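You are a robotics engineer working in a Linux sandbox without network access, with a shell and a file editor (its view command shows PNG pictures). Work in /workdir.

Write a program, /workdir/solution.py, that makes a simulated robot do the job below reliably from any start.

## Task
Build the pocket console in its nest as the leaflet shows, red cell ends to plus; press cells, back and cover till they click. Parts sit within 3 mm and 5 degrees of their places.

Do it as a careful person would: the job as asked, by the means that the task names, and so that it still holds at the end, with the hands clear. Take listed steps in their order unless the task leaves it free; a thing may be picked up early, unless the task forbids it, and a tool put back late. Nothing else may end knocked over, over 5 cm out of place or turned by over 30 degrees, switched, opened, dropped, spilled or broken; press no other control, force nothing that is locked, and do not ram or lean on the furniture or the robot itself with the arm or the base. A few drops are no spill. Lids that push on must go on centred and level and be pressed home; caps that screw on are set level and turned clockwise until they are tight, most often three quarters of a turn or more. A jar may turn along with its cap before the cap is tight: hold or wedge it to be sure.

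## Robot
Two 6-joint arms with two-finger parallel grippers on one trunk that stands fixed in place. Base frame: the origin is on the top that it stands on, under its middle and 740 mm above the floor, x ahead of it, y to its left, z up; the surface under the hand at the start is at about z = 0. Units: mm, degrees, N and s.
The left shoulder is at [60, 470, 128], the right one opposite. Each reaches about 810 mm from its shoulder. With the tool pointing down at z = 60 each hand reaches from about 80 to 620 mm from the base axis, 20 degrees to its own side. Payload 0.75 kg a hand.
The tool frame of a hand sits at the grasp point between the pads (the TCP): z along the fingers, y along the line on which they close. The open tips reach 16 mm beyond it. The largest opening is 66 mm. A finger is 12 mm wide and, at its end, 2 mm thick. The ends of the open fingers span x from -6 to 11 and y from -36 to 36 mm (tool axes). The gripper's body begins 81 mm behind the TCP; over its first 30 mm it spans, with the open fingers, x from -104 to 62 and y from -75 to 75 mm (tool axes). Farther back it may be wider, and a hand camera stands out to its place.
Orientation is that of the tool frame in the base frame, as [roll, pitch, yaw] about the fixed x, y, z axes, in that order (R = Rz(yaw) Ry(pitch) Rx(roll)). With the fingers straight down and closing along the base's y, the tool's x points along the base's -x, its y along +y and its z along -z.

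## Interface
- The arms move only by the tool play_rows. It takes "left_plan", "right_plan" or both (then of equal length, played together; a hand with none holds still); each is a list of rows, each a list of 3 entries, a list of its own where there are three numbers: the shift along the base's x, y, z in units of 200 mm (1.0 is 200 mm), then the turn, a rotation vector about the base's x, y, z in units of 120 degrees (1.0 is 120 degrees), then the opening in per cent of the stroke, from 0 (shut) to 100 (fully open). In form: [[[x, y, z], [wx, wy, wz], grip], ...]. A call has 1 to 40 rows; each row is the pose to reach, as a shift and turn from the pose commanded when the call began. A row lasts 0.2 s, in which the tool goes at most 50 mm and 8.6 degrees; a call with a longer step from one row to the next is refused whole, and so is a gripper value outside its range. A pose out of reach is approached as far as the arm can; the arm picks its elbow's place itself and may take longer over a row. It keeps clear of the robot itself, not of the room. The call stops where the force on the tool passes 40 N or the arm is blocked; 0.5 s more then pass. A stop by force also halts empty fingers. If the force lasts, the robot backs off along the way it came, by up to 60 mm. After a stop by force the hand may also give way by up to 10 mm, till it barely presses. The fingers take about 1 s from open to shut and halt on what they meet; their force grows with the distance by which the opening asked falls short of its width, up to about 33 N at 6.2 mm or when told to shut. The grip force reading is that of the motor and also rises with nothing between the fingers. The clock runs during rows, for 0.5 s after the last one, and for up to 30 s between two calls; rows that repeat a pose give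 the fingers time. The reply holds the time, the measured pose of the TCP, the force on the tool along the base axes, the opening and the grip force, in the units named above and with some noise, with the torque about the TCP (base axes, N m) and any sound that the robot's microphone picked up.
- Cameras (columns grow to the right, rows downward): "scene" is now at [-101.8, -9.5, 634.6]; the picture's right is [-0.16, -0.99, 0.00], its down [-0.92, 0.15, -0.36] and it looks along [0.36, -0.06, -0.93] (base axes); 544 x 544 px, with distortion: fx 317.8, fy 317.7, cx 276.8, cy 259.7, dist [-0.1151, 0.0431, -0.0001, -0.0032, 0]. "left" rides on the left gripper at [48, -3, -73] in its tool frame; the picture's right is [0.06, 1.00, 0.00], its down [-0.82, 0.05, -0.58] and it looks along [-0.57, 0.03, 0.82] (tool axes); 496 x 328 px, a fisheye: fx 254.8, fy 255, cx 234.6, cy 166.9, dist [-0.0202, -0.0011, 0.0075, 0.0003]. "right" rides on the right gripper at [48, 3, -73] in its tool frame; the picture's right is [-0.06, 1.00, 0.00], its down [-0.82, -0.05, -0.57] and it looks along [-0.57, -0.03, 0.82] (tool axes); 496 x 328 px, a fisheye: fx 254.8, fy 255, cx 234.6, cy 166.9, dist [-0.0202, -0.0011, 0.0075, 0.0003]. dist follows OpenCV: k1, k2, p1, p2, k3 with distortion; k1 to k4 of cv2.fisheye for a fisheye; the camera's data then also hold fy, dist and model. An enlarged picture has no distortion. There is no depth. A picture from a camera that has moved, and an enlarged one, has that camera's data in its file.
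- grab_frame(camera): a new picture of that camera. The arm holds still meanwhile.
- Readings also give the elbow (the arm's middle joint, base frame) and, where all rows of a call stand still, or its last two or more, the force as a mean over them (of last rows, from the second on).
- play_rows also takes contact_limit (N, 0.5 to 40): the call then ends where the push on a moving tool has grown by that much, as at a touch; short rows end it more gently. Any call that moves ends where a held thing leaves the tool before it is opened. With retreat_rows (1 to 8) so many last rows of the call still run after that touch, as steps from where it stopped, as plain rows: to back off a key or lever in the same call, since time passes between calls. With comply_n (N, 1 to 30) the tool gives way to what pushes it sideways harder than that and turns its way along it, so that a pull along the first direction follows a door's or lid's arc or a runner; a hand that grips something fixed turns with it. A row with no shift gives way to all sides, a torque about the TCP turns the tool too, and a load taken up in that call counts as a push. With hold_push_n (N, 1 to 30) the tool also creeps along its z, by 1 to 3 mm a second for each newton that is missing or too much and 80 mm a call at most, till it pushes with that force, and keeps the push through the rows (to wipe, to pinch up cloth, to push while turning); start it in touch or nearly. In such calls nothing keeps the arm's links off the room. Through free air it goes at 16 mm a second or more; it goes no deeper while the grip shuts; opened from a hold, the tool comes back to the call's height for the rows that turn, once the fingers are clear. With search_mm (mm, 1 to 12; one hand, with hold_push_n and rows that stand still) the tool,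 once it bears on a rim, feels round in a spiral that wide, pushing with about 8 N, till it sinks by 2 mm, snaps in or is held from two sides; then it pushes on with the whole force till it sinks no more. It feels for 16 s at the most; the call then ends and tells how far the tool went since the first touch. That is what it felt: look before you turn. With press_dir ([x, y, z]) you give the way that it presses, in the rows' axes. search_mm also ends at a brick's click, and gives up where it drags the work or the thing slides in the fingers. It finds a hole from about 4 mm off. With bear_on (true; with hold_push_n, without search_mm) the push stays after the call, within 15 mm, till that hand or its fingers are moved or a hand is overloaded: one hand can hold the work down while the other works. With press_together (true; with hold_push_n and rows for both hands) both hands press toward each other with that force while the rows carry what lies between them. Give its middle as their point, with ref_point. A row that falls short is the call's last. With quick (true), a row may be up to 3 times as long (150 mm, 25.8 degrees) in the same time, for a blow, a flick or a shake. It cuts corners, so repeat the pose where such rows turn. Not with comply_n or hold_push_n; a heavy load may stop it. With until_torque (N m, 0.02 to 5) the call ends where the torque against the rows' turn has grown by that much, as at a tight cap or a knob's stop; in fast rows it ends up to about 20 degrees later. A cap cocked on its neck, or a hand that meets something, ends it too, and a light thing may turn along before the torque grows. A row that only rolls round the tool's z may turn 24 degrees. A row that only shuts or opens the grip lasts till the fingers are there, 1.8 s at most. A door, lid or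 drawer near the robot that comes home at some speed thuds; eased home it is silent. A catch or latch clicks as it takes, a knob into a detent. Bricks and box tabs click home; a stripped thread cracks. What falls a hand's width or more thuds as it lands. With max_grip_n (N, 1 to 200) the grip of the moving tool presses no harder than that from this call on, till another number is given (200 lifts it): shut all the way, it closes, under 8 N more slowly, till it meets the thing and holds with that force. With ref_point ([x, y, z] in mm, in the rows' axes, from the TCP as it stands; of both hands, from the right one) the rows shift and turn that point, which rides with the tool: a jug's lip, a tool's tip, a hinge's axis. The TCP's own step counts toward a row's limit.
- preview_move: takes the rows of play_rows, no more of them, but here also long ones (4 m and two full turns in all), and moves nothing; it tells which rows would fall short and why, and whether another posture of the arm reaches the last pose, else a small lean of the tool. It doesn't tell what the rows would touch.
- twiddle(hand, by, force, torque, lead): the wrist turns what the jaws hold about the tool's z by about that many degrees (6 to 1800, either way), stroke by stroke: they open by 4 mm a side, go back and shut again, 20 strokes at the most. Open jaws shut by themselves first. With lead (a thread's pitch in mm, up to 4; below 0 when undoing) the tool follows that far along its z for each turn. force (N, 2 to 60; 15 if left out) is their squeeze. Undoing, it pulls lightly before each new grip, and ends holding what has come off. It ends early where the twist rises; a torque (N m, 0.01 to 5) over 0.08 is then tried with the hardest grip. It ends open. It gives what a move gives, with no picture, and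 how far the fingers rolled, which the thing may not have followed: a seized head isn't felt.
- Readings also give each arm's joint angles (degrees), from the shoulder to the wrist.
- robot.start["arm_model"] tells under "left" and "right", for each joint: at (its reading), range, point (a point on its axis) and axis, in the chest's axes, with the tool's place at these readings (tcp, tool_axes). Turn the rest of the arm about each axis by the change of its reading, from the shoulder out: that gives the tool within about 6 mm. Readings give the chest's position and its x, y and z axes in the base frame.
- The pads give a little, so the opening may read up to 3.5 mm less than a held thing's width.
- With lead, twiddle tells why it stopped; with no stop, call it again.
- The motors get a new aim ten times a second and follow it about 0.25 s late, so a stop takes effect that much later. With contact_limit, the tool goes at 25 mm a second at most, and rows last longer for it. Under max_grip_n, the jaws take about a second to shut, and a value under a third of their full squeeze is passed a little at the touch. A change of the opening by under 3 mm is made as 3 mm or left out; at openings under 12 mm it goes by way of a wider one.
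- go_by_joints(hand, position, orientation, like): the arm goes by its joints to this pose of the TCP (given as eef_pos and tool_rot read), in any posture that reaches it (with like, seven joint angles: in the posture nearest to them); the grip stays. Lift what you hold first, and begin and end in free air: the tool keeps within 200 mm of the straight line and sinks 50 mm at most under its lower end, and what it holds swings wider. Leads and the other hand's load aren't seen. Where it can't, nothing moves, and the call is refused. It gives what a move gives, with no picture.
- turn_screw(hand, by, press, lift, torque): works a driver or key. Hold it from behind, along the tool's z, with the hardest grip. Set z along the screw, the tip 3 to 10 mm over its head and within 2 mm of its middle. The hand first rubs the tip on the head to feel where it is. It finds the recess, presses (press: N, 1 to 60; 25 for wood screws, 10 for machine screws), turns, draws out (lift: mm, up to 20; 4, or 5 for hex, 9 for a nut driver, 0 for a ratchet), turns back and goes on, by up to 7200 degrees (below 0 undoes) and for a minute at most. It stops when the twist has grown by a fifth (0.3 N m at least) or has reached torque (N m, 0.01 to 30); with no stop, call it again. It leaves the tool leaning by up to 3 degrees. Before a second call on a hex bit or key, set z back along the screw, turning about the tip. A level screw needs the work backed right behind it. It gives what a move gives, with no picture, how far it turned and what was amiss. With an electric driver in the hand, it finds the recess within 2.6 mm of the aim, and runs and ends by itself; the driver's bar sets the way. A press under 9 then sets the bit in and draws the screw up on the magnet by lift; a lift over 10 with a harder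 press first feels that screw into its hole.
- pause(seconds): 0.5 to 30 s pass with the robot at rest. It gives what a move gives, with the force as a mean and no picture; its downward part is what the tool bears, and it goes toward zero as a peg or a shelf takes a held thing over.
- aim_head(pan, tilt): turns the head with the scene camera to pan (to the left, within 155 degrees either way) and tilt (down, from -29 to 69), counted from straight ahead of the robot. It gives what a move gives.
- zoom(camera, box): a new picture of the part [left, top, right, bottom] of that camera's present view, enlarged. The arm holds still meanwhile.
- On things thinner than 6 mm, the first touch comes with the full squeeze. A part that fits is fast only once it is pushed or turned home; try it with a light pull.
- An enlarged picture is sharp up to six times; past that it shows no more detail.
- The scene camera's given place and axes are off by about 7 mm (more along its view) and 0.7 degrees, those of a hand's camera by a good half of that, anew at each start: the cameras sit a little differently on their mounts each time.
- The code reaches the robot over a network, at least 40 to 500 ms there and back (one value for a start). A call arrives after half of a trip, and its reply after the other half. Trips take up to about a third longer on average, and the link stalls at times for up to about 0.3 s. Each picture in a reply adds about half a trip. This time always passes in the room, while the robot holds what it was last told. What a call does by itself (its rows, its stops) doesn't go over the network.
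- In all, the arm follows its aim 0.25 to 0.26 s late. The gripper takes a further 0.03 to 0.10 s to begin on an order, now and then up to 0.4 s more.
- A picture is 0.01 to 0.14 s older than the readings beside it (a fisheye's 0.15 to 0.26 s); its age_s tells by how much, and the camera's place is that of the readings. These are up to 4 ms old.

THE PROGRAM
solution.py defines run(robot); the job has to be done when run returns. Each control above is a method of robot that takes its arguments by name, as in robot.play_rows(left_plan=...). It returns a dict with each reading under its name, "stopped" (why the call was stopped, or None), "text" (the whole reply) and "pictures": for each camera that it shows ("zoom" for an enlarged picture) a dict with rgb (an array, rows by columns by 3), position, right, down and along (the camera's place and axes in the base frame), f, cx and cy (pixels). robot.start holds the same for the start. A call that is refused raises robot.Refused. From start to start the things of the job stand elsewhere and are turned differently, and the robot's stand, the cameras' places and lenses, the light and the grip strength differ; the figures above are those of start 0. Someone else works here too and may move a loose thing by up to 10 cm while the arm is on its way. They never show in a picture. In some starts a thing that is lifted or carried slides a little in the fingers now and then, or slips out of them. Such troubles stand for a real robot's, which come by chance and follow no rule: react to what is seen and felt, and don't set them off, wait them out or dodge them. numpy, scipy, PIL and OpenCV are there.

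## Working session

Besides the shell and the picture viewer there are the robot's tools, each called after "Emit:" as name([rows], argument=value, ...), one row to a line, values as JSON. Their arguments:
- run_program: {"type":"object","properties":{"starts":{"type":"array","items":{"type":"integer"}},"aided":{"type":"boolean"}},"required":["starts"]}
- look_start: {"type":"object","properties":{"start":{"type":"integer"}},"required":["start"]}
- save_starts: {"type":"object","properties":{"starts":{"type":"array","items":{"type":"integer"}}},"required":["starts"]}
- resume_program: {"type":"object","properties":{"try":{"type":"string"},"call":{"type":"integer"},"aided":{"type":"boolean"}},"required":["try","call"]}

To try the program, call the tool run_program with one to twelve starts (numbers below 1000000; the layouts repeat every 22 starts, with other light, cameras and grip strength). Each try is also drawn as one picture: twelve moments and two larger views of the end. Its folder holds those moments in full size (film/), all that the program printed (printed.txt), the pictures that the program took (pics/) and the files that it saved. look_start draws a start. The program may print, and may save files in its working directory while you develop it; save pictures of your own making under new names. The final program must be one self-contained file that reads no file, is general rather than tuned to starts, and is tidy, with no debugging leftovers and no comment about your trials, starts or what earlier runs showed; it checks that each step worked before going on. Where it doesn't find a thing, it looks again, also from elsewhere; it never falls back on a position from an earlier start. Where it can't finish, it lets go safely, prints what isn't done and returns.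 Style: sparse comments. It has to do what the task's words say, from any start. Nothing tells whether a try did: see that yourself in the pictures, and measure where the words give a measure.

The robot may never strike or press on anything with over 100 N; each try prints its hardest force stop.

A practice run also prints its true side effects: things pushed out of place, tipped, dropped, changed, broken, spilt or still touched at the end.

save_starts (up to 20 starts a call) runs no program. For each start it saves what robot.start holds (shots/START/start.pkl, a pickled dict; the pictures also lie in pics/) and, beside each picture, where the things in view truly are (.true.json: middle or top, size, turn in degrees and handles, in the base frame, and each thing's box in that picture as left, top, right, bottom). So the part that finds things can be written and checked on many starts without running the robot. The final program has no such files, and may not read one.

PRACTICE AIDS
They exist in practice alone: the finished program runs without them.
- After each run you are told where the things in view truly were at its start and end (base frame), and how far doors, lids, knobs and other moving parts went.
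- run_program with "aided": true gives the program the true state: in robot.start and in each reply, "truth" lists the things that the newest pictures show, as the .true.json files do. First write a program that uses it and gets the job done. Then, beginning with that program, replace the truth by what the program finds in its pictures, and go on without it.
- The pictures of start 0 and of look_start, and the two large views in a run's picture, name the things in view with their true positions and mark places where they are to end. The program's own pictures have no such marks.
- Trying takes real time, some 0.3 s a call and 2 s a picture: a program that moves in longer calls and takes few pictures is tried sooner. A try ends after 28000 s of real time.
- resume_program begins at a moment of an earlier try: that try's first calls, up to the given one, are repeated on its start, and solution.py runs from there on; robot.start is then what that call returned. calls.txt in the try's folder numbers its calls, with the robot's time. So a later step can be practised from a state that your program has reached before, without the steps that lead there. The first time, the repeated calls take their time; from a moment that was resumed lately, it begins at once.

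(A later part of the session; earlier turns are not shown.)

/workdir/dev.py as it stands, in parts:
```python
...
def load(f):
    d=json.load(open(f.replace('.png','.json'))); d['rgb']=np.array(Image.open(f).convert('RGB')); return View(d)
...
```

```bash
cd /workdir; cat dev.py exp/lib0.py; cat exp/e6.py; cat ba.py | head -150
```

```text
import pickle,json,glob,sys,os
from scipy.optimize import least_squares
for f in ['src/a_geom.py','src/b_kin.py','src/c_cam.py','src/d_shape.py','exp/lib0.py']: exec(open('/workdir/'+f).read())
def start(s): return pickle.load(open(f'/workdir/shots/{s}/start.pkl','rb'))
def chain(st,side): return Chain(st['arm_model'][side],pose([0,0,128]))
COL=[(200,0,0),(0,0,220),(0,150,0),(200,120,0),(150,0,150),(0,160,160)]
def plot(series,w=700,h=220,title='',dots=False,ylim=None):
    im=np.full((h,w,3),255,np.uint8)
    S=[(np.arange(len(s)),np.asarray(s)) if not isinstance(s,tuple) else (np.asarray(s[0]),np.asarray(s[1])) for s in series]
    x0=min(s[0].min() for s in S);x1=max(s[0].max() for s in S);y0=min(s[1].min() for s in S);y1=max(s[1].max() for s in S)
    if ylim: y0,y1=ylim
    f=lambda x,y:(int(50+(x-x0)/(x1-x0+1e-9)*(w-60)),int(h-18-(y-y0)/(y1-y0+1e-9)*(h-30)))
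    for v in np.linspace(y0,y1,5):
        cv2.line(im,f(x0,v),f(x1,v),(220,220,220)); cv2.putText(im,f'{v:.2f}',(0,f(x0,v)[1]+3),0,.35,(0,0,0))
    for v in np.linspace(x0,x1,5): cv2.putText(im,f'{v:.2f}',(f(v,y0)[0]-20,h-3),0,.35,(0,0,0))
    for k,(x,y) in enumerate(S):
        P=[f(a,b) for a,b in zip(x,y)]
        for p in P: cv2.circle(im,p,2,COL[k%6],-1)
        if not dots: cv2.polylines(im,[np.array(P)],False,COL[k%6],1,cv2.LINE_AA)
    cv2.putText(im,title,(60,12),0,.45,(0,0,0))
    return im
def savepng(f,im): cv2.imwrite(f,np.ascontiguousarray(im[...,::-1]))
from PIL import Image
def load(f):
    d=json.load(open(f.replace('.png','.json'))); d['rgb']=np.array(Image.open(f).convert('RGB')); return View(d)
def ortho(v,T,z,xr,yr,s=10,grid=5,vert=None):
    """picture of plane z of frame T; up=+x, left=+y"""
    xs=xr[1]-np.arange(int((xr[1]-xr[0])*s))/s; ys=yr[1]-np.arange(int((yr[1]-yr[0])*s))/s
    X,Y=np.meshgrid(xs,ys,indexing='ij'); P=np.stack([X,Y,np.full_like(X,z)],-1)
    px=v.project(apply(T,P)).astype(np.float32); im=cv2.remap(v.rgb,px,None,cv2.INTER_CUBIC)
    if grid:
        o=im.copy()
        for x in np.arange(np.ceil(xr[0]/grid)*grid,xr[1],grid):
            r=int(round((xr[1]-x)*s)); cv2.line(o,(0,r),(o.shape[1],r),(255,255,255))
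        for y in np.arange(np.ceil(yr[0]/grid)*grid,yr[1],grid):
            r=int(round((yr[1]-y)*s)); cv2.line(o,(r,0),(r,o.shape[0]),(255,255,255))
        im=cv2.addWeighted(im,.75,o,.25,0)
        for x in np.arange(np.ceil(xr[0]/grid)*grid,xr[1],grid): cv2.putText(im,f'{x:g}',(0,int((xr[1]-x)*s)+4),0,.38,(255,255,0))
        for y in np.arange(np.ceil(yr[0]/grid)*grid,yr[1],grid): cv2.putText(im,f'{y:g}',(int((yr[1]-y)*s)-8,10),0,.38,(255,255,0))
    return im
def overlay(v,bodies,others=(),k=1,count=1500,gain=1.0,match=True,im=None):
    if im is None: im=cv2.resize(np.clip(255*(v.rgb/255.)**(1/gain),0,255).astype(np.uint8),None,fx=k,fy=k,interpolation=cv2.INTER_CUBIC)
    for i,(sh,T) in enumerate(bodies):
        if not len(sh.edges): continue
        t=Trace(v,sh,T,[b for j,b in enumerate(bodies) if j!=i]+list(others),count)
        if not len(t.points): continue
        off=t.match(T,2.5); px,_=t.place(T)
        for p,o,s in zip(px,off,t.strength):
            q=(p+.5)*k-.5; cv2.circle(im,(int(q[0]*8),int(q[1]*8)),5,(255,255,0) if (abs(o)<1.2 and s>.3) else (255,0,0),-1,cv2.LINE_AA,3)
    return im
def grid_im(ims,cols):
    h=max(i.shape[0] for i in ims);w=max(i.shape[1] for i in ims); rows=-(-len(ims)//cols); M=np.zeros((h*rows,w*cols,3),np.uint8)
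    for k,i in enumerate(ims): M[k//cols*h:k//cols*h+i.shape[0],k%cols*w:k%cols*w+i.shape[1]]=i
    return M
def label(im,t): cv2.putText(im,t,(3,im.shape[0]-6),0,.45,(255,255,255),1,cv2.LINE_AA); return im
def pics(run,pred=lambda t:True):
    L=pickle.load(open(f'/workdir/runs/{run}/log.pkl','rb')); out=[]
    for l in L:
        if l.get('pics') and 'tag' in l and pred(l['tag']):
            v=unpack(list(l['pics'].values())[0]); v.tag=l['tag']; v.n=l['n']; v.log=l; out.append(v)
    return out
def _mount(s):
    R=np.array([[0.06*s,1,0],[-.82,.05*s,-.575],[-.572,.032*s,.82]]).T; u,_,v=np.linalg.svd(R); return pose([48,-3*s,-73],u@v)
MOUNT={'left':_mount(1),'right':_mount(-1)}
import pickle
def cam_T(p):
    R=np.array([p['right'],p['down'],p['along']]).T
    u,_,v=np.linalg.svd(R)
    return pose(p['position'],u@v)
def tool_T(r,side):
    return pose(r[side+'_eef_pos'],Rotation.from_euler('xyz',r[side+'_tool_rot'],degrees=True).as_matrix())
class Rig:
    def __init__(s,robot):
        s.robot=robot; s.r=robot.start; s.cmd={k:tool_T(s.r,k) for k in('left','right')}; s.grip={'left':100,'right':100}; s.log=[]; s.n=0; s.ch={k:Chain(s.r['arm_model'][k],pose([0,0,128])) for k in s.cmd}
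    def call(s,name,**kw):
        o=getattr(s.robot,name)(**kw); s.n+=1
        if 'left_eef_pos' in o: s.r=o
        s.log.append(dict(n=s.n,name=name,kw=kw,cmd={k:v.copy() for k,v in s.cmd.items()},out={k:v for k,v in o.items() if k not in('pictures',)},tool={k:s.T(k) for k in s.cmd},pics={k:pack(p) for k,p in o.get('pictures',{}).items()}))
        return o
    def T(s,side): return tool_T(s.r,side)
    def go(s,side,T,grip=None,step=30,hold=0,**kw):
        A=s.cmd[side]; d=gap(A,T); n=int(max(1,np.ceil(np.linalg.norm(d[:3])/step),np.ceil(np.linalg.norm(d[3:])/7)))
        if grip is not None: s.grip[side]=grip
        rows=[[list(d[:3]*(i+1)/n/200),list(d[3:]*(i+1)/n/120),s.grip[side]] for i in range(n)]
        rows+=[rows[-1]]*hold
        s.cmd[side]=T
        o=s.call('play_rows',**{side+'_plan':rows},**kw)
        if o['stopped']: print('stopped',o['stopped'])
        return o
    def q(s,side): return s.ch[side].ik(s.T(side),np.array(s.r[side+'_joint angles'])[s.ch[side].live])
    def rows(s,side,Ts,grip=None):
        if grip is not None: s.grip[side]=grip
        D=[gap(s.cmd[side],T) for T in Ts]; s.cmd[side]=Ts[-1]
        o=s.call('play_rows',**{side+'_plan':[[list(d[:3]/200),list(d[3:]/120),s.grip[side]] for d in D]})
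        if o['stopped']: print('stopped',o['stopped'])
        return o
    def save(s): pickle.dump(s.log,open('log.pkl','wb'))
def down(x,y,z,yaw=0,tilt=0,roll=0): return shift(x,y,z)@turn(z=yaw)@turn(y=tilt)@turn(x=roll)@DOWN
np.set_printoptions(precision=2,suppress=True,linewidth=200)
def zoom_at(g,cam,base,pt,half):
    """base: View of that camera with the present pose; half in px"""
    c=base.project(pt); b=[c[0]-half,c[1]-half,c[0]+half,c[1]+half]
    W,H=base.size
    dx=max(0,-b[0])-max(0,b[2]-W); dy=max(0,-b[1])-max(0,b[3]-H)
    b=[b[0]+dx,b[1]+dy,b[2]+dx,b[3]+dy]
    return g.call('zoom',camera=cam,box=[float(v) for v in b])
def aim(pt,dist,yaw=0,off=20,up=18):
    """tool pose whose camera sees pt at dist, off degrees from the vertical, up degrees above the picture's middle"""
    tilt=-(off-(35-up))
    T=down(0,0,0,yaw,tilt)
    a=np.radians(35-up); p=np.array([48,0,-73])+dist*np.array([-np.sin(a),0,np.cos(a)])
    T[:3,3]=np.asarray(pt,float)-T[:3,:3]@p
    return T
def pack(p):
    d={k:v for k,v in p.items() if k!='rgb'}; d['jpg']=cv2.imencode('.jpg',p['rgb'][...,::-1],[cv2.IMWRITE_JPEG_QUALITY,97,cv2.IMWRITE_JPEG_SAMPLING_FACTOR,cv2.IMWRITE_JPEG_SAMPLING_FACTOR_444])[1]; return d
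def unpack(d):
    d=dict(d); d['rgb']=cv2.imdecode(d['jpg'],1)[...,::-1].copy(); return View(d)
def jump(g,side,T):
    q=g.ch[side].ik(T,g.q(side)); like=list(q[:2])+[0]+list(q[2:])
    try:
        g.call('go_by_joints',hand=side,position=[float(x) for x in T[:3,3]],orientation=[float(x) for x in Rotation.from_matrix(T[:3,:3]).as_euler('xyz',degrees=True)],like=[float(x) for x in like]); g.cmd[side]=T; return True
    except g.robot.Refused as e: print('refused',T[:3,3],q,str(e)[:150]); return False
def run(robot):
    g=Rig(robot)
    g.go('left',down(230,250,220)); g.go('right',down(200,-130,130),hold=3)
    def own(side,tag):
        b=View(g.call('grab_frame',camera=side)['pictures'][side]); g.log[-1]['tag']=(side,tag,'wide')
        w=g.r[side+'_grip_width']; T=g.T(side)
        for s in ((-1,1) if w>12 else (0,)):
            zoom_at(g,side,b,apply(T,[0,s*(w/2+3),5]),45); g.log[-1]['tag']=(side,tag,s)
        zoom_at(g,side,b,apply(T,[0,0,-10]),120); g.log[-1]['tag']=(side,tag,'mid')
    def other(tag):
        b=View(g.call('grab_frame',camera='left')['pictures']['left']); g.log[-1]['tag']=('left',tag,'wide')
        zoom_at(g,'left',b,apply(g.T('right'),[0,0,-5]),50); g.log[-1]['tag']=('left',tag,'tips')
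        zoom_at(g,'left',b,apply(g.T('right'),[0,0,-50]),130); g.log[-1]['tag']=('left',tag,'body')
    g.go('left',down(200,150,200,-90)); g.go('left',aim([200,-130,125],205,-90,75,up=14),hold=3)
    for grip in (100,75,50,30,15,0):
        g.go('right',g.cmd['right'],grip,hold=6); own('right','own')
        if grip in (50,0): other('other')
    g.go('right',g.cmd['right'],40,hold=6)
    for yaw in (-45,0,45,90,135,180):
        g.go('right',down(200,-130,130,yaw),hold=3); other('other')
    g.go('right',down(200,-130,130,90)); g.go('right',down(220,-280,200,0))
    g.go('left',down(200,150,200,-90)); g.go('left',down(260,80,120,0))
    for grip in (100,50,15):
        g.go('left',g.cmd['left'],grip,hold=6); own('left','own')
    g.go('left',down(250,300,250))
    g.save()
from dev import *
from types import SimpleNamespace as NS
PURPLE,MAT,TAN,STEEL,IVORY=(140,95,195),(120,165,148),(205,192,168),(170,174,184),(215,212,202)
ORANGE,TEAL,BLACK,SILVER,RUBBER=(235,125,55),(55,165,175),(42,42,46),(185,188,195),(200,203,210)
GROUND=Shape([block(-400,900,-900,900,-5,0,MAT,traced=False)])
def bundle(views,build,P,poses,fixed=(),others=lambda i:[(GROUND,np.eye(4))],reaches=(1.0,.6,.4,.3,.25),pose_sd=(5,5,5,3,3,3),sd=1.5,count=900,shared=False,quiet=False):
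    """poses[i]: model pose in view i's frame; refines P (dict) and poses"""
    names=[k for k in P if k not in fixed]; P0=dict(P); n=len(names); m=1 if shared else len(views); poses0=list(poses)
    for reach in reaches:
        sh=build(NS(**P)); dE=[]
        for k in names:
            Q=dict(P); Q[k]+=.01; e=build(NS(**Q)).edges; dE.append((e[:,:2]-sh.edges[:,:2])/.01 if e.shape==sh.edges.shape else 0*sh.edges[:,:2])
        dE=np.array(dE); Js=[];rs=[];ws=[];ss=[]
        for i,v in enumerate(views):
            T=poses[i]; t=Trace(v,sh,T,others(i),count)
            if len(t.points)<10: continue
            span=max(2.5,reach*scale(v,T[:3,3])); t.match(T,span); r=t.misses(T); J=np.zeros((len(r),n+6*m)); pts=t.points.copy()
            for k in range(n):
                e=dE[k][t.edge]; d=e[:,0]+(e[:,1]-e[:,0])*t.part[:,None]
                if d.any(): t.points=pts+.01*d; J[:,k]=(t.misses(T)-r)/.01
            t.points=pts
            for k in range(6): J[:,n+6*(0 if shared else i)+k]=(t.misses(nudge(T,.01*np.eye(6)[k]))-r)/.01
            Js.append(J);rs.append(r);ws.append(t.weight*t.strength);ss.append(np.full(len(r),span))
        J,r,w,s=np.vstack(Js),np.concatenate(rs),np.concatenate(ws),np.concatenate(ss)
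        K=np.r_[np.full(n,1/sd**2),np.tile(1/np.square(pose_sd),m)]*4; off=np.r_[[P[k]-P0[k] for k in names],np.concatenate([gap(poses0[i],poses[i]) for i in range(m)])]; d=np.zeros(len(K))
        for soft in (1,.6,.4,.3,.3):
            ww=w/(1+((r+J@d)/(soft*s))**2)**2; H=J.T@(J*ww[:,None])+np.diag(K); d=-np.linalg.solve(H,J.T@(ww*r)+K*off)
        for k,x in zip(names,d): P[k]+=x
        for i in range(len(views)): j=0 if shared else i; poses[i]=nudge(poses[i],d[n+6*j:n+6*j+6])
    sig=np.sqrt(np.diag(np.linalg.inv(H)))
    if not quiet:
        print('inliers',round(float(np.mean(np.abs(r+J@d)[w>.1]<1)),2),'strong',round(float(np.mean(w>.1)),2))
        print(', '.join(f'{k}={P[k]:.2f}'+('' if x<.08 else f'(±{x:.2f})') for k,x in zip(names,sig)))
    return P,poses
def bundle2(obs,build,P,poses,fixed=(),reaches=(1.0,.6,.4,.3,.25),pose_sd=(5,5,5,3,3,3),sd=1.5,count=700,quiet=False,sds={}):
    """obs: list of (view,key,group,others); build(p,key); poses[group] = model pose in the views' frame"""
    names=[k for k in P if k not in fixed]; P0=dict(P); n=len(names); groups=list(poses); m=len(groups); poses0=dict(poses)
    for reach in reaches:
        SH={}
        for key in set(o[1] for o in obs):
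            sh=build(NS(**P),key); dE=[]
            for k in names:
                Q=dict(P); Q[k]+=.01; e=build(NS(**Q),key).edges; dE.append((e[:,:2]-sh.edges[:,:2])/.01 if e.shape==sh.edges.shape else 0*sh.edges[:,:2])
            SH[key]=sh,dE
        Js=[];rs=[];ws=[];ss=[]
        for v,key,grp,others in obs:
            sh,dE=SH[key]; T=poses[grp]; t=Trace(v,sh,T,others(T) if callable(others) else others,count)
            if len(t.points)<10: continue
            span=max(2.5,reach*scale(v,apply(T,t.points.mean(0)))); t.match(T,span); r=t.misses(T); J=np.zeros((len(r),n+6*m)); pts=t.points.copy()
            for k in range(n):
                e=dE[k][t.edge]; d=e[:,0]+(e[:,1]-e[:,0])*t.part[:,None]
                if d.any(): t.points=pts+.01*d; J[:,k]=(t.misses(T)-r)/.01
            t.points=pts
            for k in range(6): J[:,n+6*groups.index(grp)+k]=(t.misses(nudge(T,.01*np.eye(6)[k]))-r)/.01
            Js.append(J);rs.append(r);ws.append(t.weight*t.strength);ss.append(np.full(len(r),span))
        J,r,w,s=np.vstack(Js),np.concatenate(rs),np.concatenate(ws),np.concatenate(ss)
        psd=np.concatenate([pose_sd(g) if callable(pose_sd) else pose_sd for g in groups])
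        K=np.r_[[1/sds.get(k,sd)**2 for k in names],1/np.square(psd)]*4; off=np.r_[[P[k]-P0[k] for k in names],np.concatenate([gap(poses0[g],poses[g]) for g in groups])]; d=np.zeros(len(K))
        for soft in (1,.6,.4,.3,.3):
            ww=w/(1+((r+J@d)/(soft*s))**2)**2/np.maximum(1,s/5)**2; H=J.T@(J*ww[:,None])+np.diag(K); d=-np.linalg.solve(H,J.T@(ww*r)+K*off)
        for k,x in zip(names,d): P[k]+=x
        for j,g in enumerate(groups): poses[g]=nudge(poses[g],d[n+6*j:n+6*j+6])
    sig=np.sqrt(np.diag(np.linalg.inv(H)))
    if not quiet:
        print('inliers',round(float(np.mean(np.abs(r+J@d)[w>.1]<1)),2),'strong',round(float(np.mean(w>.1)),2))
        print(', '.join(f'{k}={P[k]:.2f}'+('' if x<.08 else f'(±{x:.2f})') for k,x in zip(names,sig)))
    return P,poses
def width_at(run,n,side):
    L=pickle.load(open(f'/workdir/runs/{run}/log.pkl','rb')) if isinstance(run,str) else run
    return [l['out'][side+'_grip_width'] for l in L if l['n']<=n and side+'_grip_width' in l['out']][-1]
from functools import lru_cache
@lru_cache(maxsize=200)
def jaws(w):
    S=[]
    for s in(-1,1):
        f=lambda x0,x1,y0,y1:np.array([(x0,s*(w/2+y0)),(x1,s*(w/2+y0)),(x1,s*(w/2+y1)),(x0,s*(w/2+y1))])
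        mid=f(-19.3,13.1,3.95,19.5)
        S+=[prism(mid,-40,0,(48,48,50),f(-5.04,5.04,-.13,1.45)),prism(f(-27,18,6.2,24),-62,-40,(48,48,50),mid,traced=False),prism(f(10,27,6,24),-68,-54,(48,48,50),f(10,25,5.5,23),traced=False)]
    sh=Shape(S); keep=sh.edges[:,:2,2].max(1)>-39; sh.edges=sh.edges[keep]; sh.hollow=sh.hollow[keep]
    return sh
TIP=shift(2.54,0,16)
import copy
@lru_cache(maxsize=20)
def hand_cam(run,side):
    V=[copy.copy(v) for v in pics(run,lambda t:t[0]==side and t[2]=='wide')[:5]]
    for v in V: v.T=inv(TIP)@MOUNT[side]
    best=max((fit(V,jaws(66),shift(x,0,z),reach=4,spread=(5,5,5,.5,.5,.5),prior=np.eye(4)) for x in(-3,3) for z in(-4,4)),key=lambda F:F.score)
    print(run,side,'fingers',round(best.score,2),gap(np.eye(4),best.T)); return inv(best.T)@V[0].T
def groups(run,side,tag):
    """lists of views taken from one pose, the wide one first"""
    out=[]
    for v in pics(run,lambda t:t[0]==side and t[1]==tag):
        if v.tag[2]=='wide': out.append([v])
        else: v.T=out[-1][0].T; out[-1].append(v)
        v.jaws=(jaws(66),v.T@inv(hand_cam(run,side)))
    return out
def search(v,sh,T,others,reach=35,turns=(-6,-3,0,3,6)):
    best=None
    for k in(-12,0,12):
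        T1=shift(*(k*unit(v.T[:3,3]-T[:3,3])))@T
        T1,m=slide(v,sh,T1,others,reach,turns); F=fit([v],sh,T1,others,reach=6,spread=(15,15,15,5,5,5)); F=fit([v],sh,F.T,others,reach=3,spread=(15,15,15,5,5,5))
        if best is None or F.score>best.score: best=F
    return best
```

View /workdir/start0/pics/000_scene.png

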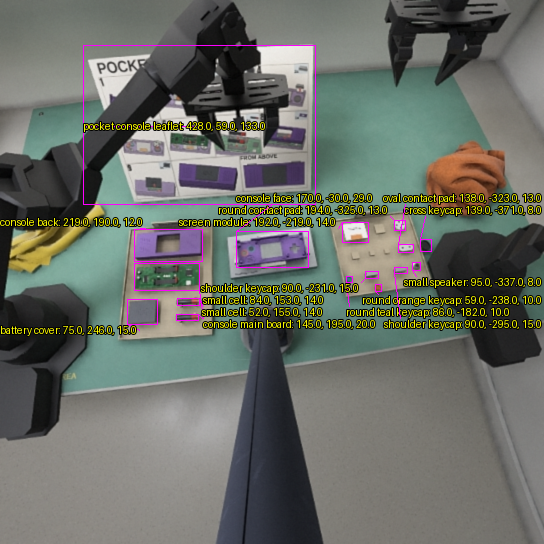

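```bash
cd /workdir; ls runs/004_start1/pics runs/003_start0/pics runs/005_start0/pics | head -80; cat mont.py; ls v
```

```text
runs/003_start0/pics:
000_left.json
000_left.png
000_right.json
000_right.png
000_scene.json
000_scene.png
002_scene.json
002_scene.png
003_zoom.json
003_zoom.png
004_zoom.json
004_zoom.png
005_zoom.json
005_zoom.png
006_zoom.json
006_zoom.png
007_zoom.json
007_zoom.png
008_zoom.json
008_zoom.png
009_zoom.json
009_zoom.png
010_zoom.json
010_zoom.png
011_zoom.json
011_zoom.png
012_zoom.json
012_zoom.png

runs/004_start1/pics:
000_left.json
000_left.png
000_right.json
000_right.png
000_scene.json
000_scene.png
002_scene.json
002_scene.png
003_zoom.json
003_zoom.png
004_zoom.json
004_zoom.png
005_zoom.json
005_zoom.png
006_zoom.json
006_zoom.png

runs/005_start0/pics:
000_left.json
000_left.png
000_right.json
000_right.png
000_scene.json
000_scene.png
009_right.json
009_right.png
010_zoom.json
010_zoom.png
import sys
from PIL import Image, ImageDraw
def mont(files,out,cols=3,scale=1.0,label=True):
    ims=[Image.open(f).convert('RGB') for f in files]
    w=max(i.width for i in ims); h=max(i.height for i in ims)
    w=int(w*scale); h=int(h*scale)
    rows=(len(ims)+cols-1)//cols
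    M=Image.new('RGB',(w*cols,h*rows))
    for k,i in enumerate(ims):
        i=i.resize((int(i.width*scale),int(i.height*scale)),Image.LANCZOS)
        if label: ImageDraw.Draw(i).text((2,2),'/'.join(files[k].replace('/pics','').split('/')[-2:]),fill=(255,255,0))
        M.paste(i,((k%cols)*w,(k//cols)*h))
    M.save(out)
if __name__=='__main__':
    mont(sys.argv[4:],sys.argv[1],int(sys.argv[2]),float(sys.argv[3]))
a.png
b.png
```

```bash
cd /workdir; rm -f v/a.png; python mont.py v/a.png 3 1.0 runs/004_start1/pics/00{3,4,5}_zoom.png runs/004_start7/pics/00{3,5,6}_zoom.png
```

```text
(no output)
```

View /workdir/v/a.png

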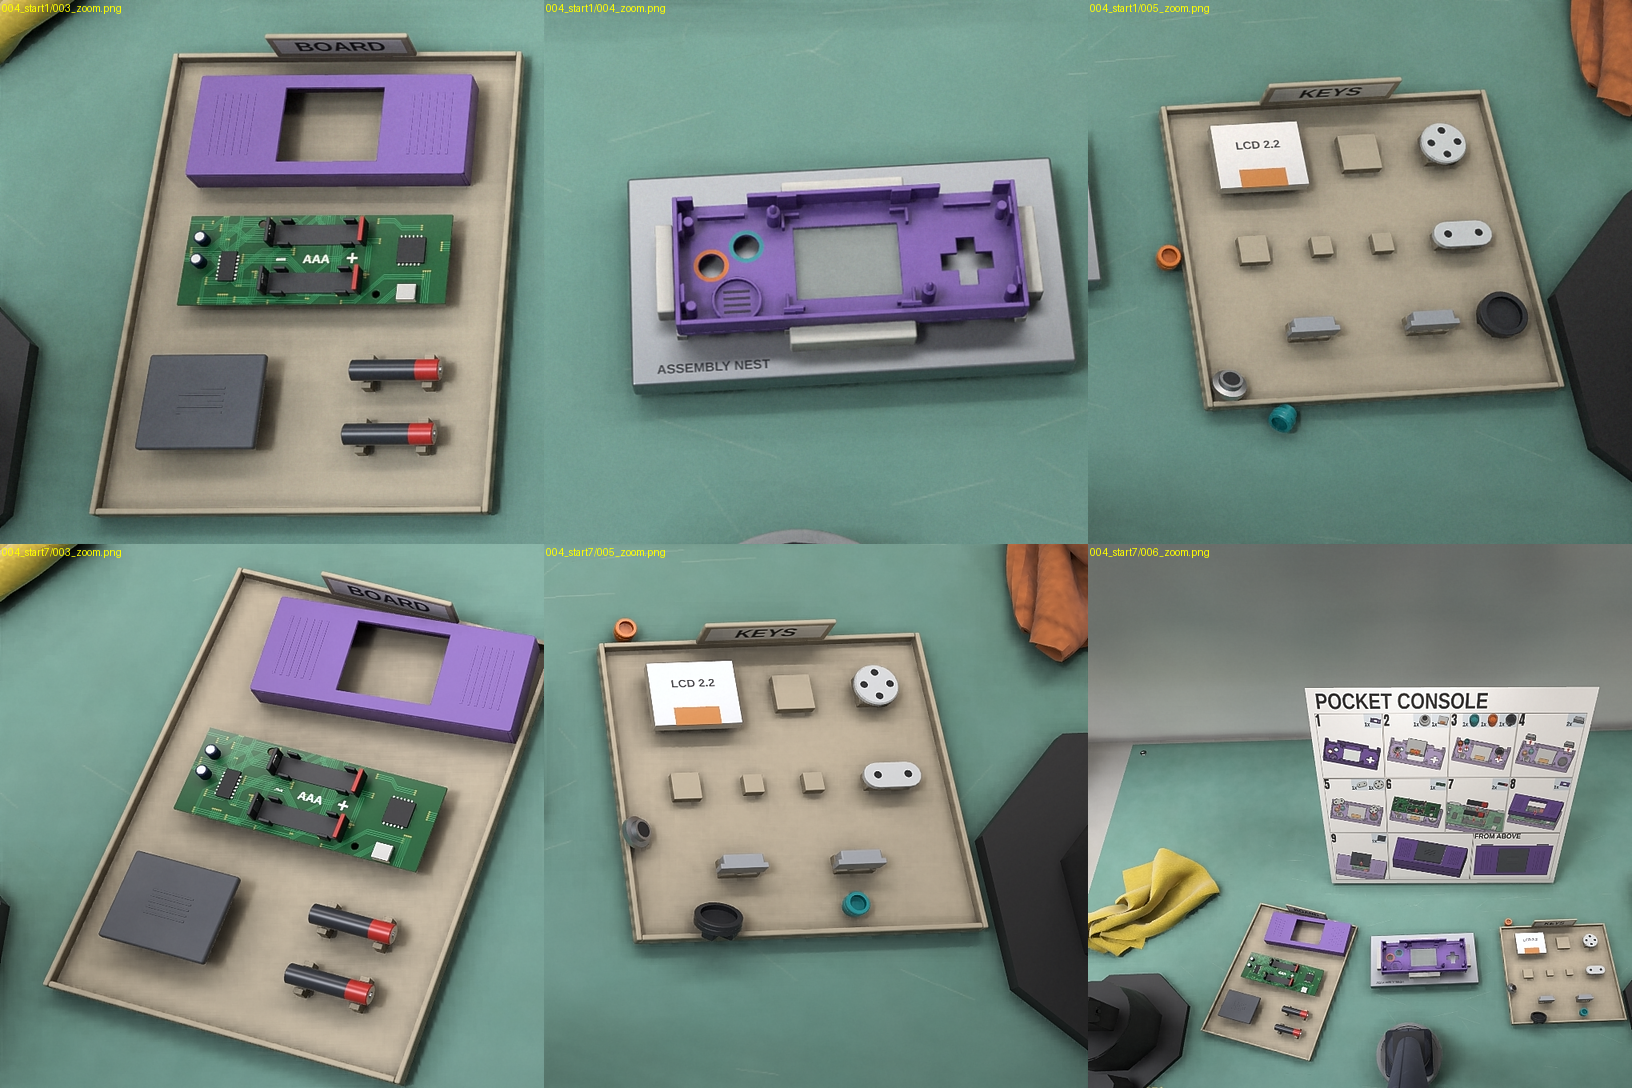

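```bash
cd /workdir; cat > t2.py <<'E'
import json,glob
for s in range(20):
    th={}
    for f in sorted(glob.glob(f'shots/{s}/pics/*.true.json')):
        for t in json.load(open(f))['things']: th.setdefault((t['name'],tuple(round(c) for c in t.get('centre',[0]))),t)
    if s==0: print([t for t in th.values() if 'speaker' in t['name']])
    o=[]
    for key in ('speaker','cross','orange','teal'):
        for (n,c),t in th.items():
            if key in n: o.append(f"{key[:2]} {c[0]:3d},{c[1]:4d},{t['centre'][2]:4.1f} t{t.get('tilt',0):3.0f}")
    print(s,' | '.join(o))
E
python t2.py
```

```text
[{'name': 'small speaker', 'centre': [95.0, -337.0, 8.0], 'size': [18.0, 18.0, 8.0], 'yaw': 138.0, 'tilt': 0, 'foot_top_z': [4.0, 12.0], 'box': [-5, -51, 18, -26]}]
0 sp  95,-337, 8.0 t  0 | cr 139,-371, 8.0 t 15 | or  59,-238,10.0 t  6 | te  86,-182,10.0 t  0
1 sp  62,-183,11.0 t 22 | cr  91,-335,10.0 t  0 | or 136,-161, 6.0 t  0 | te  43,-210, 6.0 t 74
2 sp  44,-255, 9.0 t 52 | cr 139,-193,13.0 t 22 | or  59,-189,10.0 t  6 | te 103,-349,10.0 t  0
3 sp 110,-347, 8.0 t  0 | cr 199,-276,16.0 t  0 | or  84,-186,10.0 t 90 | te 190,-160, 6.0 t 71
4 sp  58,-172,14.0 t  0 | cr  98,-162,10.0 t 39 | or 239,-180, 6.0 t  0 | te 195,-297,10.0 t 71
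5 sp 170,-167, 9.0 t 60 | cr 191,-281,16.0 t  0 | or 223,-163, 6.0 t  0 | te  70,-345,10.0 t  0
6 sp  61,-190,11.0 t 24 | cr 194,-279,16.0 t  0 | or 121,-217,10.0 t  0 | te  69,-335,10.0 t  0
7 sp 111,-178,12.0 t 32 | cr  57,-213,14.0 t 42 | or 239,-187, 6.0 t  0 | te  65,-290,10.0 t  0
8 sp 125,-177,12.0 t 32 | cr 121,-273,10.0 t  3 | or  87,-180,10.0 t  0 | te  61,-305,10.0 t  0
9 sp 132,-366, 9.0 t 49 | cr 194,-279,16.0 t  0 | or  52,-204,16.0 t  0 | te 123,-224,10.0 t  0
10 sp 187,-275,14.0 t  0 | cr 141,-163,11.0 t 56 | or  74,-335,10.0 t  0 | te  72,-197,10.0 t  0 | te 220, 660, 9.0 t  0
11 sp  43,-121, 9.0 t 43 | cr  92,-317,11.0 t 49 | or  77,-130,10.0 t  0 | te  58,-207,10.0 t  6
12 sp  62,-339,11.0 t 22 | cr 128,-251,14.0 t 37 | or 206,-181,10.0 t 71 | te  69,-164, 6.0 t 16
13 sp  52,-194, 8.0 t  0 | cr 111,-179,14.0 t 41 | or 126,-248,16.0 t  0 | or 299,-530,30.0 t  0 | te 181,-297,10.0 t 90
14 sp 141,-282,14.0 t  0 | cr  77,-186,10.0 t  0 | or  61,-337,10.0 t  0 | or 299,-530,30.0 t  0 | te  44,-250, 6.0 t 84
15 sp  31,-193, 4.0 t180 | cr 194,-279,16.0 t  0 | or 161,-278,10.0 t  0 | te 133,-179,10.0 t  6
16 sp 178,-164, 9.0 t 52 | cr 194,-279,16.0 t  0 | or 154,-277,10.0 t 71 | te  69,-349,10.0 t 71
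17 sp  65,-349,11.0 t 24 | cr  69,-187,10.0 t  0 | or 188,-159, 6.0 t 71 | te 112,-186,10.0 t 71
18 sp  95,-192, 8.0 t  0 | cr 194,-279,16.0 t  0 | or 174,-162, 6.0 t  0 | te  58,-161, 6.0 t  0
19 sp  87,-346, 8.0 t  0 | cr  43,-225,11.0 t 44 | or  86,-197,10.0 t  0 | te 158,-223,10.0 t 90
```

```bash
cd /workdir; python - <<'E'
import json,glob
th={}
for f in sorted(glob.glob('shots/0/pics/*.true.json')):
    for t in json.load(open(f))['things']: th.setdefault((t['name'],tuple(round(c) for c in t.get('centre',[0]))),t)
for t in th.values(): print({k:v for k,v in t.items() if k!='box'})
E
rm -f v/a.png; python mont.py v/a.png 5 0.6 shots/{1,2,3,4,5,6,8,9,10,11,12,13,14,15,19}/pics/000_scene.png
```

```text
{'name': 'screen module', 'centre': [192.0, -219.0, 14.0], 'size': [50.0, 40.0, 7.0], 'yaw': -90.0, 'tilt': 0, 'foot_top_z': [10.0, 17.0]}
{'name': 'small speaker', 'centre': [95.0, -337.0, 8.0], 'size': [18.0, 18.0, 8.0], 'yaw': 138.0, 'tilt': 0, 'foot_top_z': [4.0, 12.0]}
{'name': 'cross keycap', 'centre': [139.0, -371.0, 8.0], 'size': [25.0, 25.0, 11.0], 'yaw': -45.0, 'tilt': 15, 'foot_top_z': [-2.0, 18.0]}
{'name': 'round orange keycap', 'centre': [59.0, -238.0, 10.0], 'size': [13.0, 13.0, 11.0], 'yaw': 62.0, 'tilt': 6, 'foot_top_z': [4.0, 16.0]}
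{'name': 'round teal keycap', 'centre': [86.0, -182.0, 10.0], 'size': [13.0, 13.0, 11.0], 'yaw': -112.0, 'tilt': 0, 'foot_top_z': [4.0, 15.0]}
{'name': 'shoulder keycap', 'centre': [90.0, -231.0, 15.0], 'size': [26.0, 8.0, 9.0], 'yaw': -90.0, 'tilt': 0, 'foot_top_z': [10.0, 19.0]}
{'name': 'shoulder keycap', 'centre': [90.0, -295.0, 15.0], 'size': [26.0, 8.0, 9.0], 'yaw': -90.0, 'tilt': 0, 'foot_top_z': [10.0, 19.0]}
{'name': 'round contact pad', 'centre': [194.0, -325.0, 13.0], 'size': [24.0, 24.0, 6.0], 'yaw': -90.0, 'tilt': 0, 'foot_top_z': [10.0, 16.0]}
{'name': 'oval contact pad', 'centre': [138.0, -323.0, 13.0], 'size': [32.0, 15.0, 6.0], 'yaw': -90.0, 'tilt': 0, 'foot_top_z': [10.0, 16.0]}
{'name': 'console main board', 'centre': [145.0, 195.0, 20.0], 'size': [134.0, 48.0, 11.0], 'yaw': -94.0, 'tilt': 0, 'foot_top_z': [14.0, 25.0]}
{'name': 'small cell', 'centre': [84.0, 153.0, 14.0], 'size': [44.0, 10.0, 10.0], 'yaw': -94.0, 'tilt': 0, 'foot_top_z': [9.0, 19.0]}
{'name': 'small cell', 'centre': [52.0, 155.0, 14.0], 'size': [44.0, 10.0, 10.0], 'yaw': -94.0, 'tilt': 0, 'foot_top_z': [9.0, 19.0]}
{'name': 'console back', 'centre': [219.0, 190.0, 12.0], 'size': [144.0, 58.0, 17.0], 'yaw': -94.0, 'tilt': 0, 'foot_top_z': [4.0, 21.0]}
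{'name': 'battery cover', 'centre': [75.0, 246.0, 15.0], 'size': [57.0, 47.0, 7.0], 'yaw': -94.0, 'tilt': 0, 'foot_top_z': [12.0, 19.0]}
{'name': 'pocket console leaflet', 'centre': [428.0, 59.0, 133.0], 'size': [420.0, 193.0, 265.0], 'yaw': -94.0, 'tilt': 0, 'foot_top_z': [0.0, 265.0]}
{'name': 'console face', 'centre': [170.0, -30.0, 29.0], 'size': [144.0, 58.0, 17.0], 'yaw': -90.0, 'tilt': 0, 'foot_top_z': [20.0, 37.0]}
```

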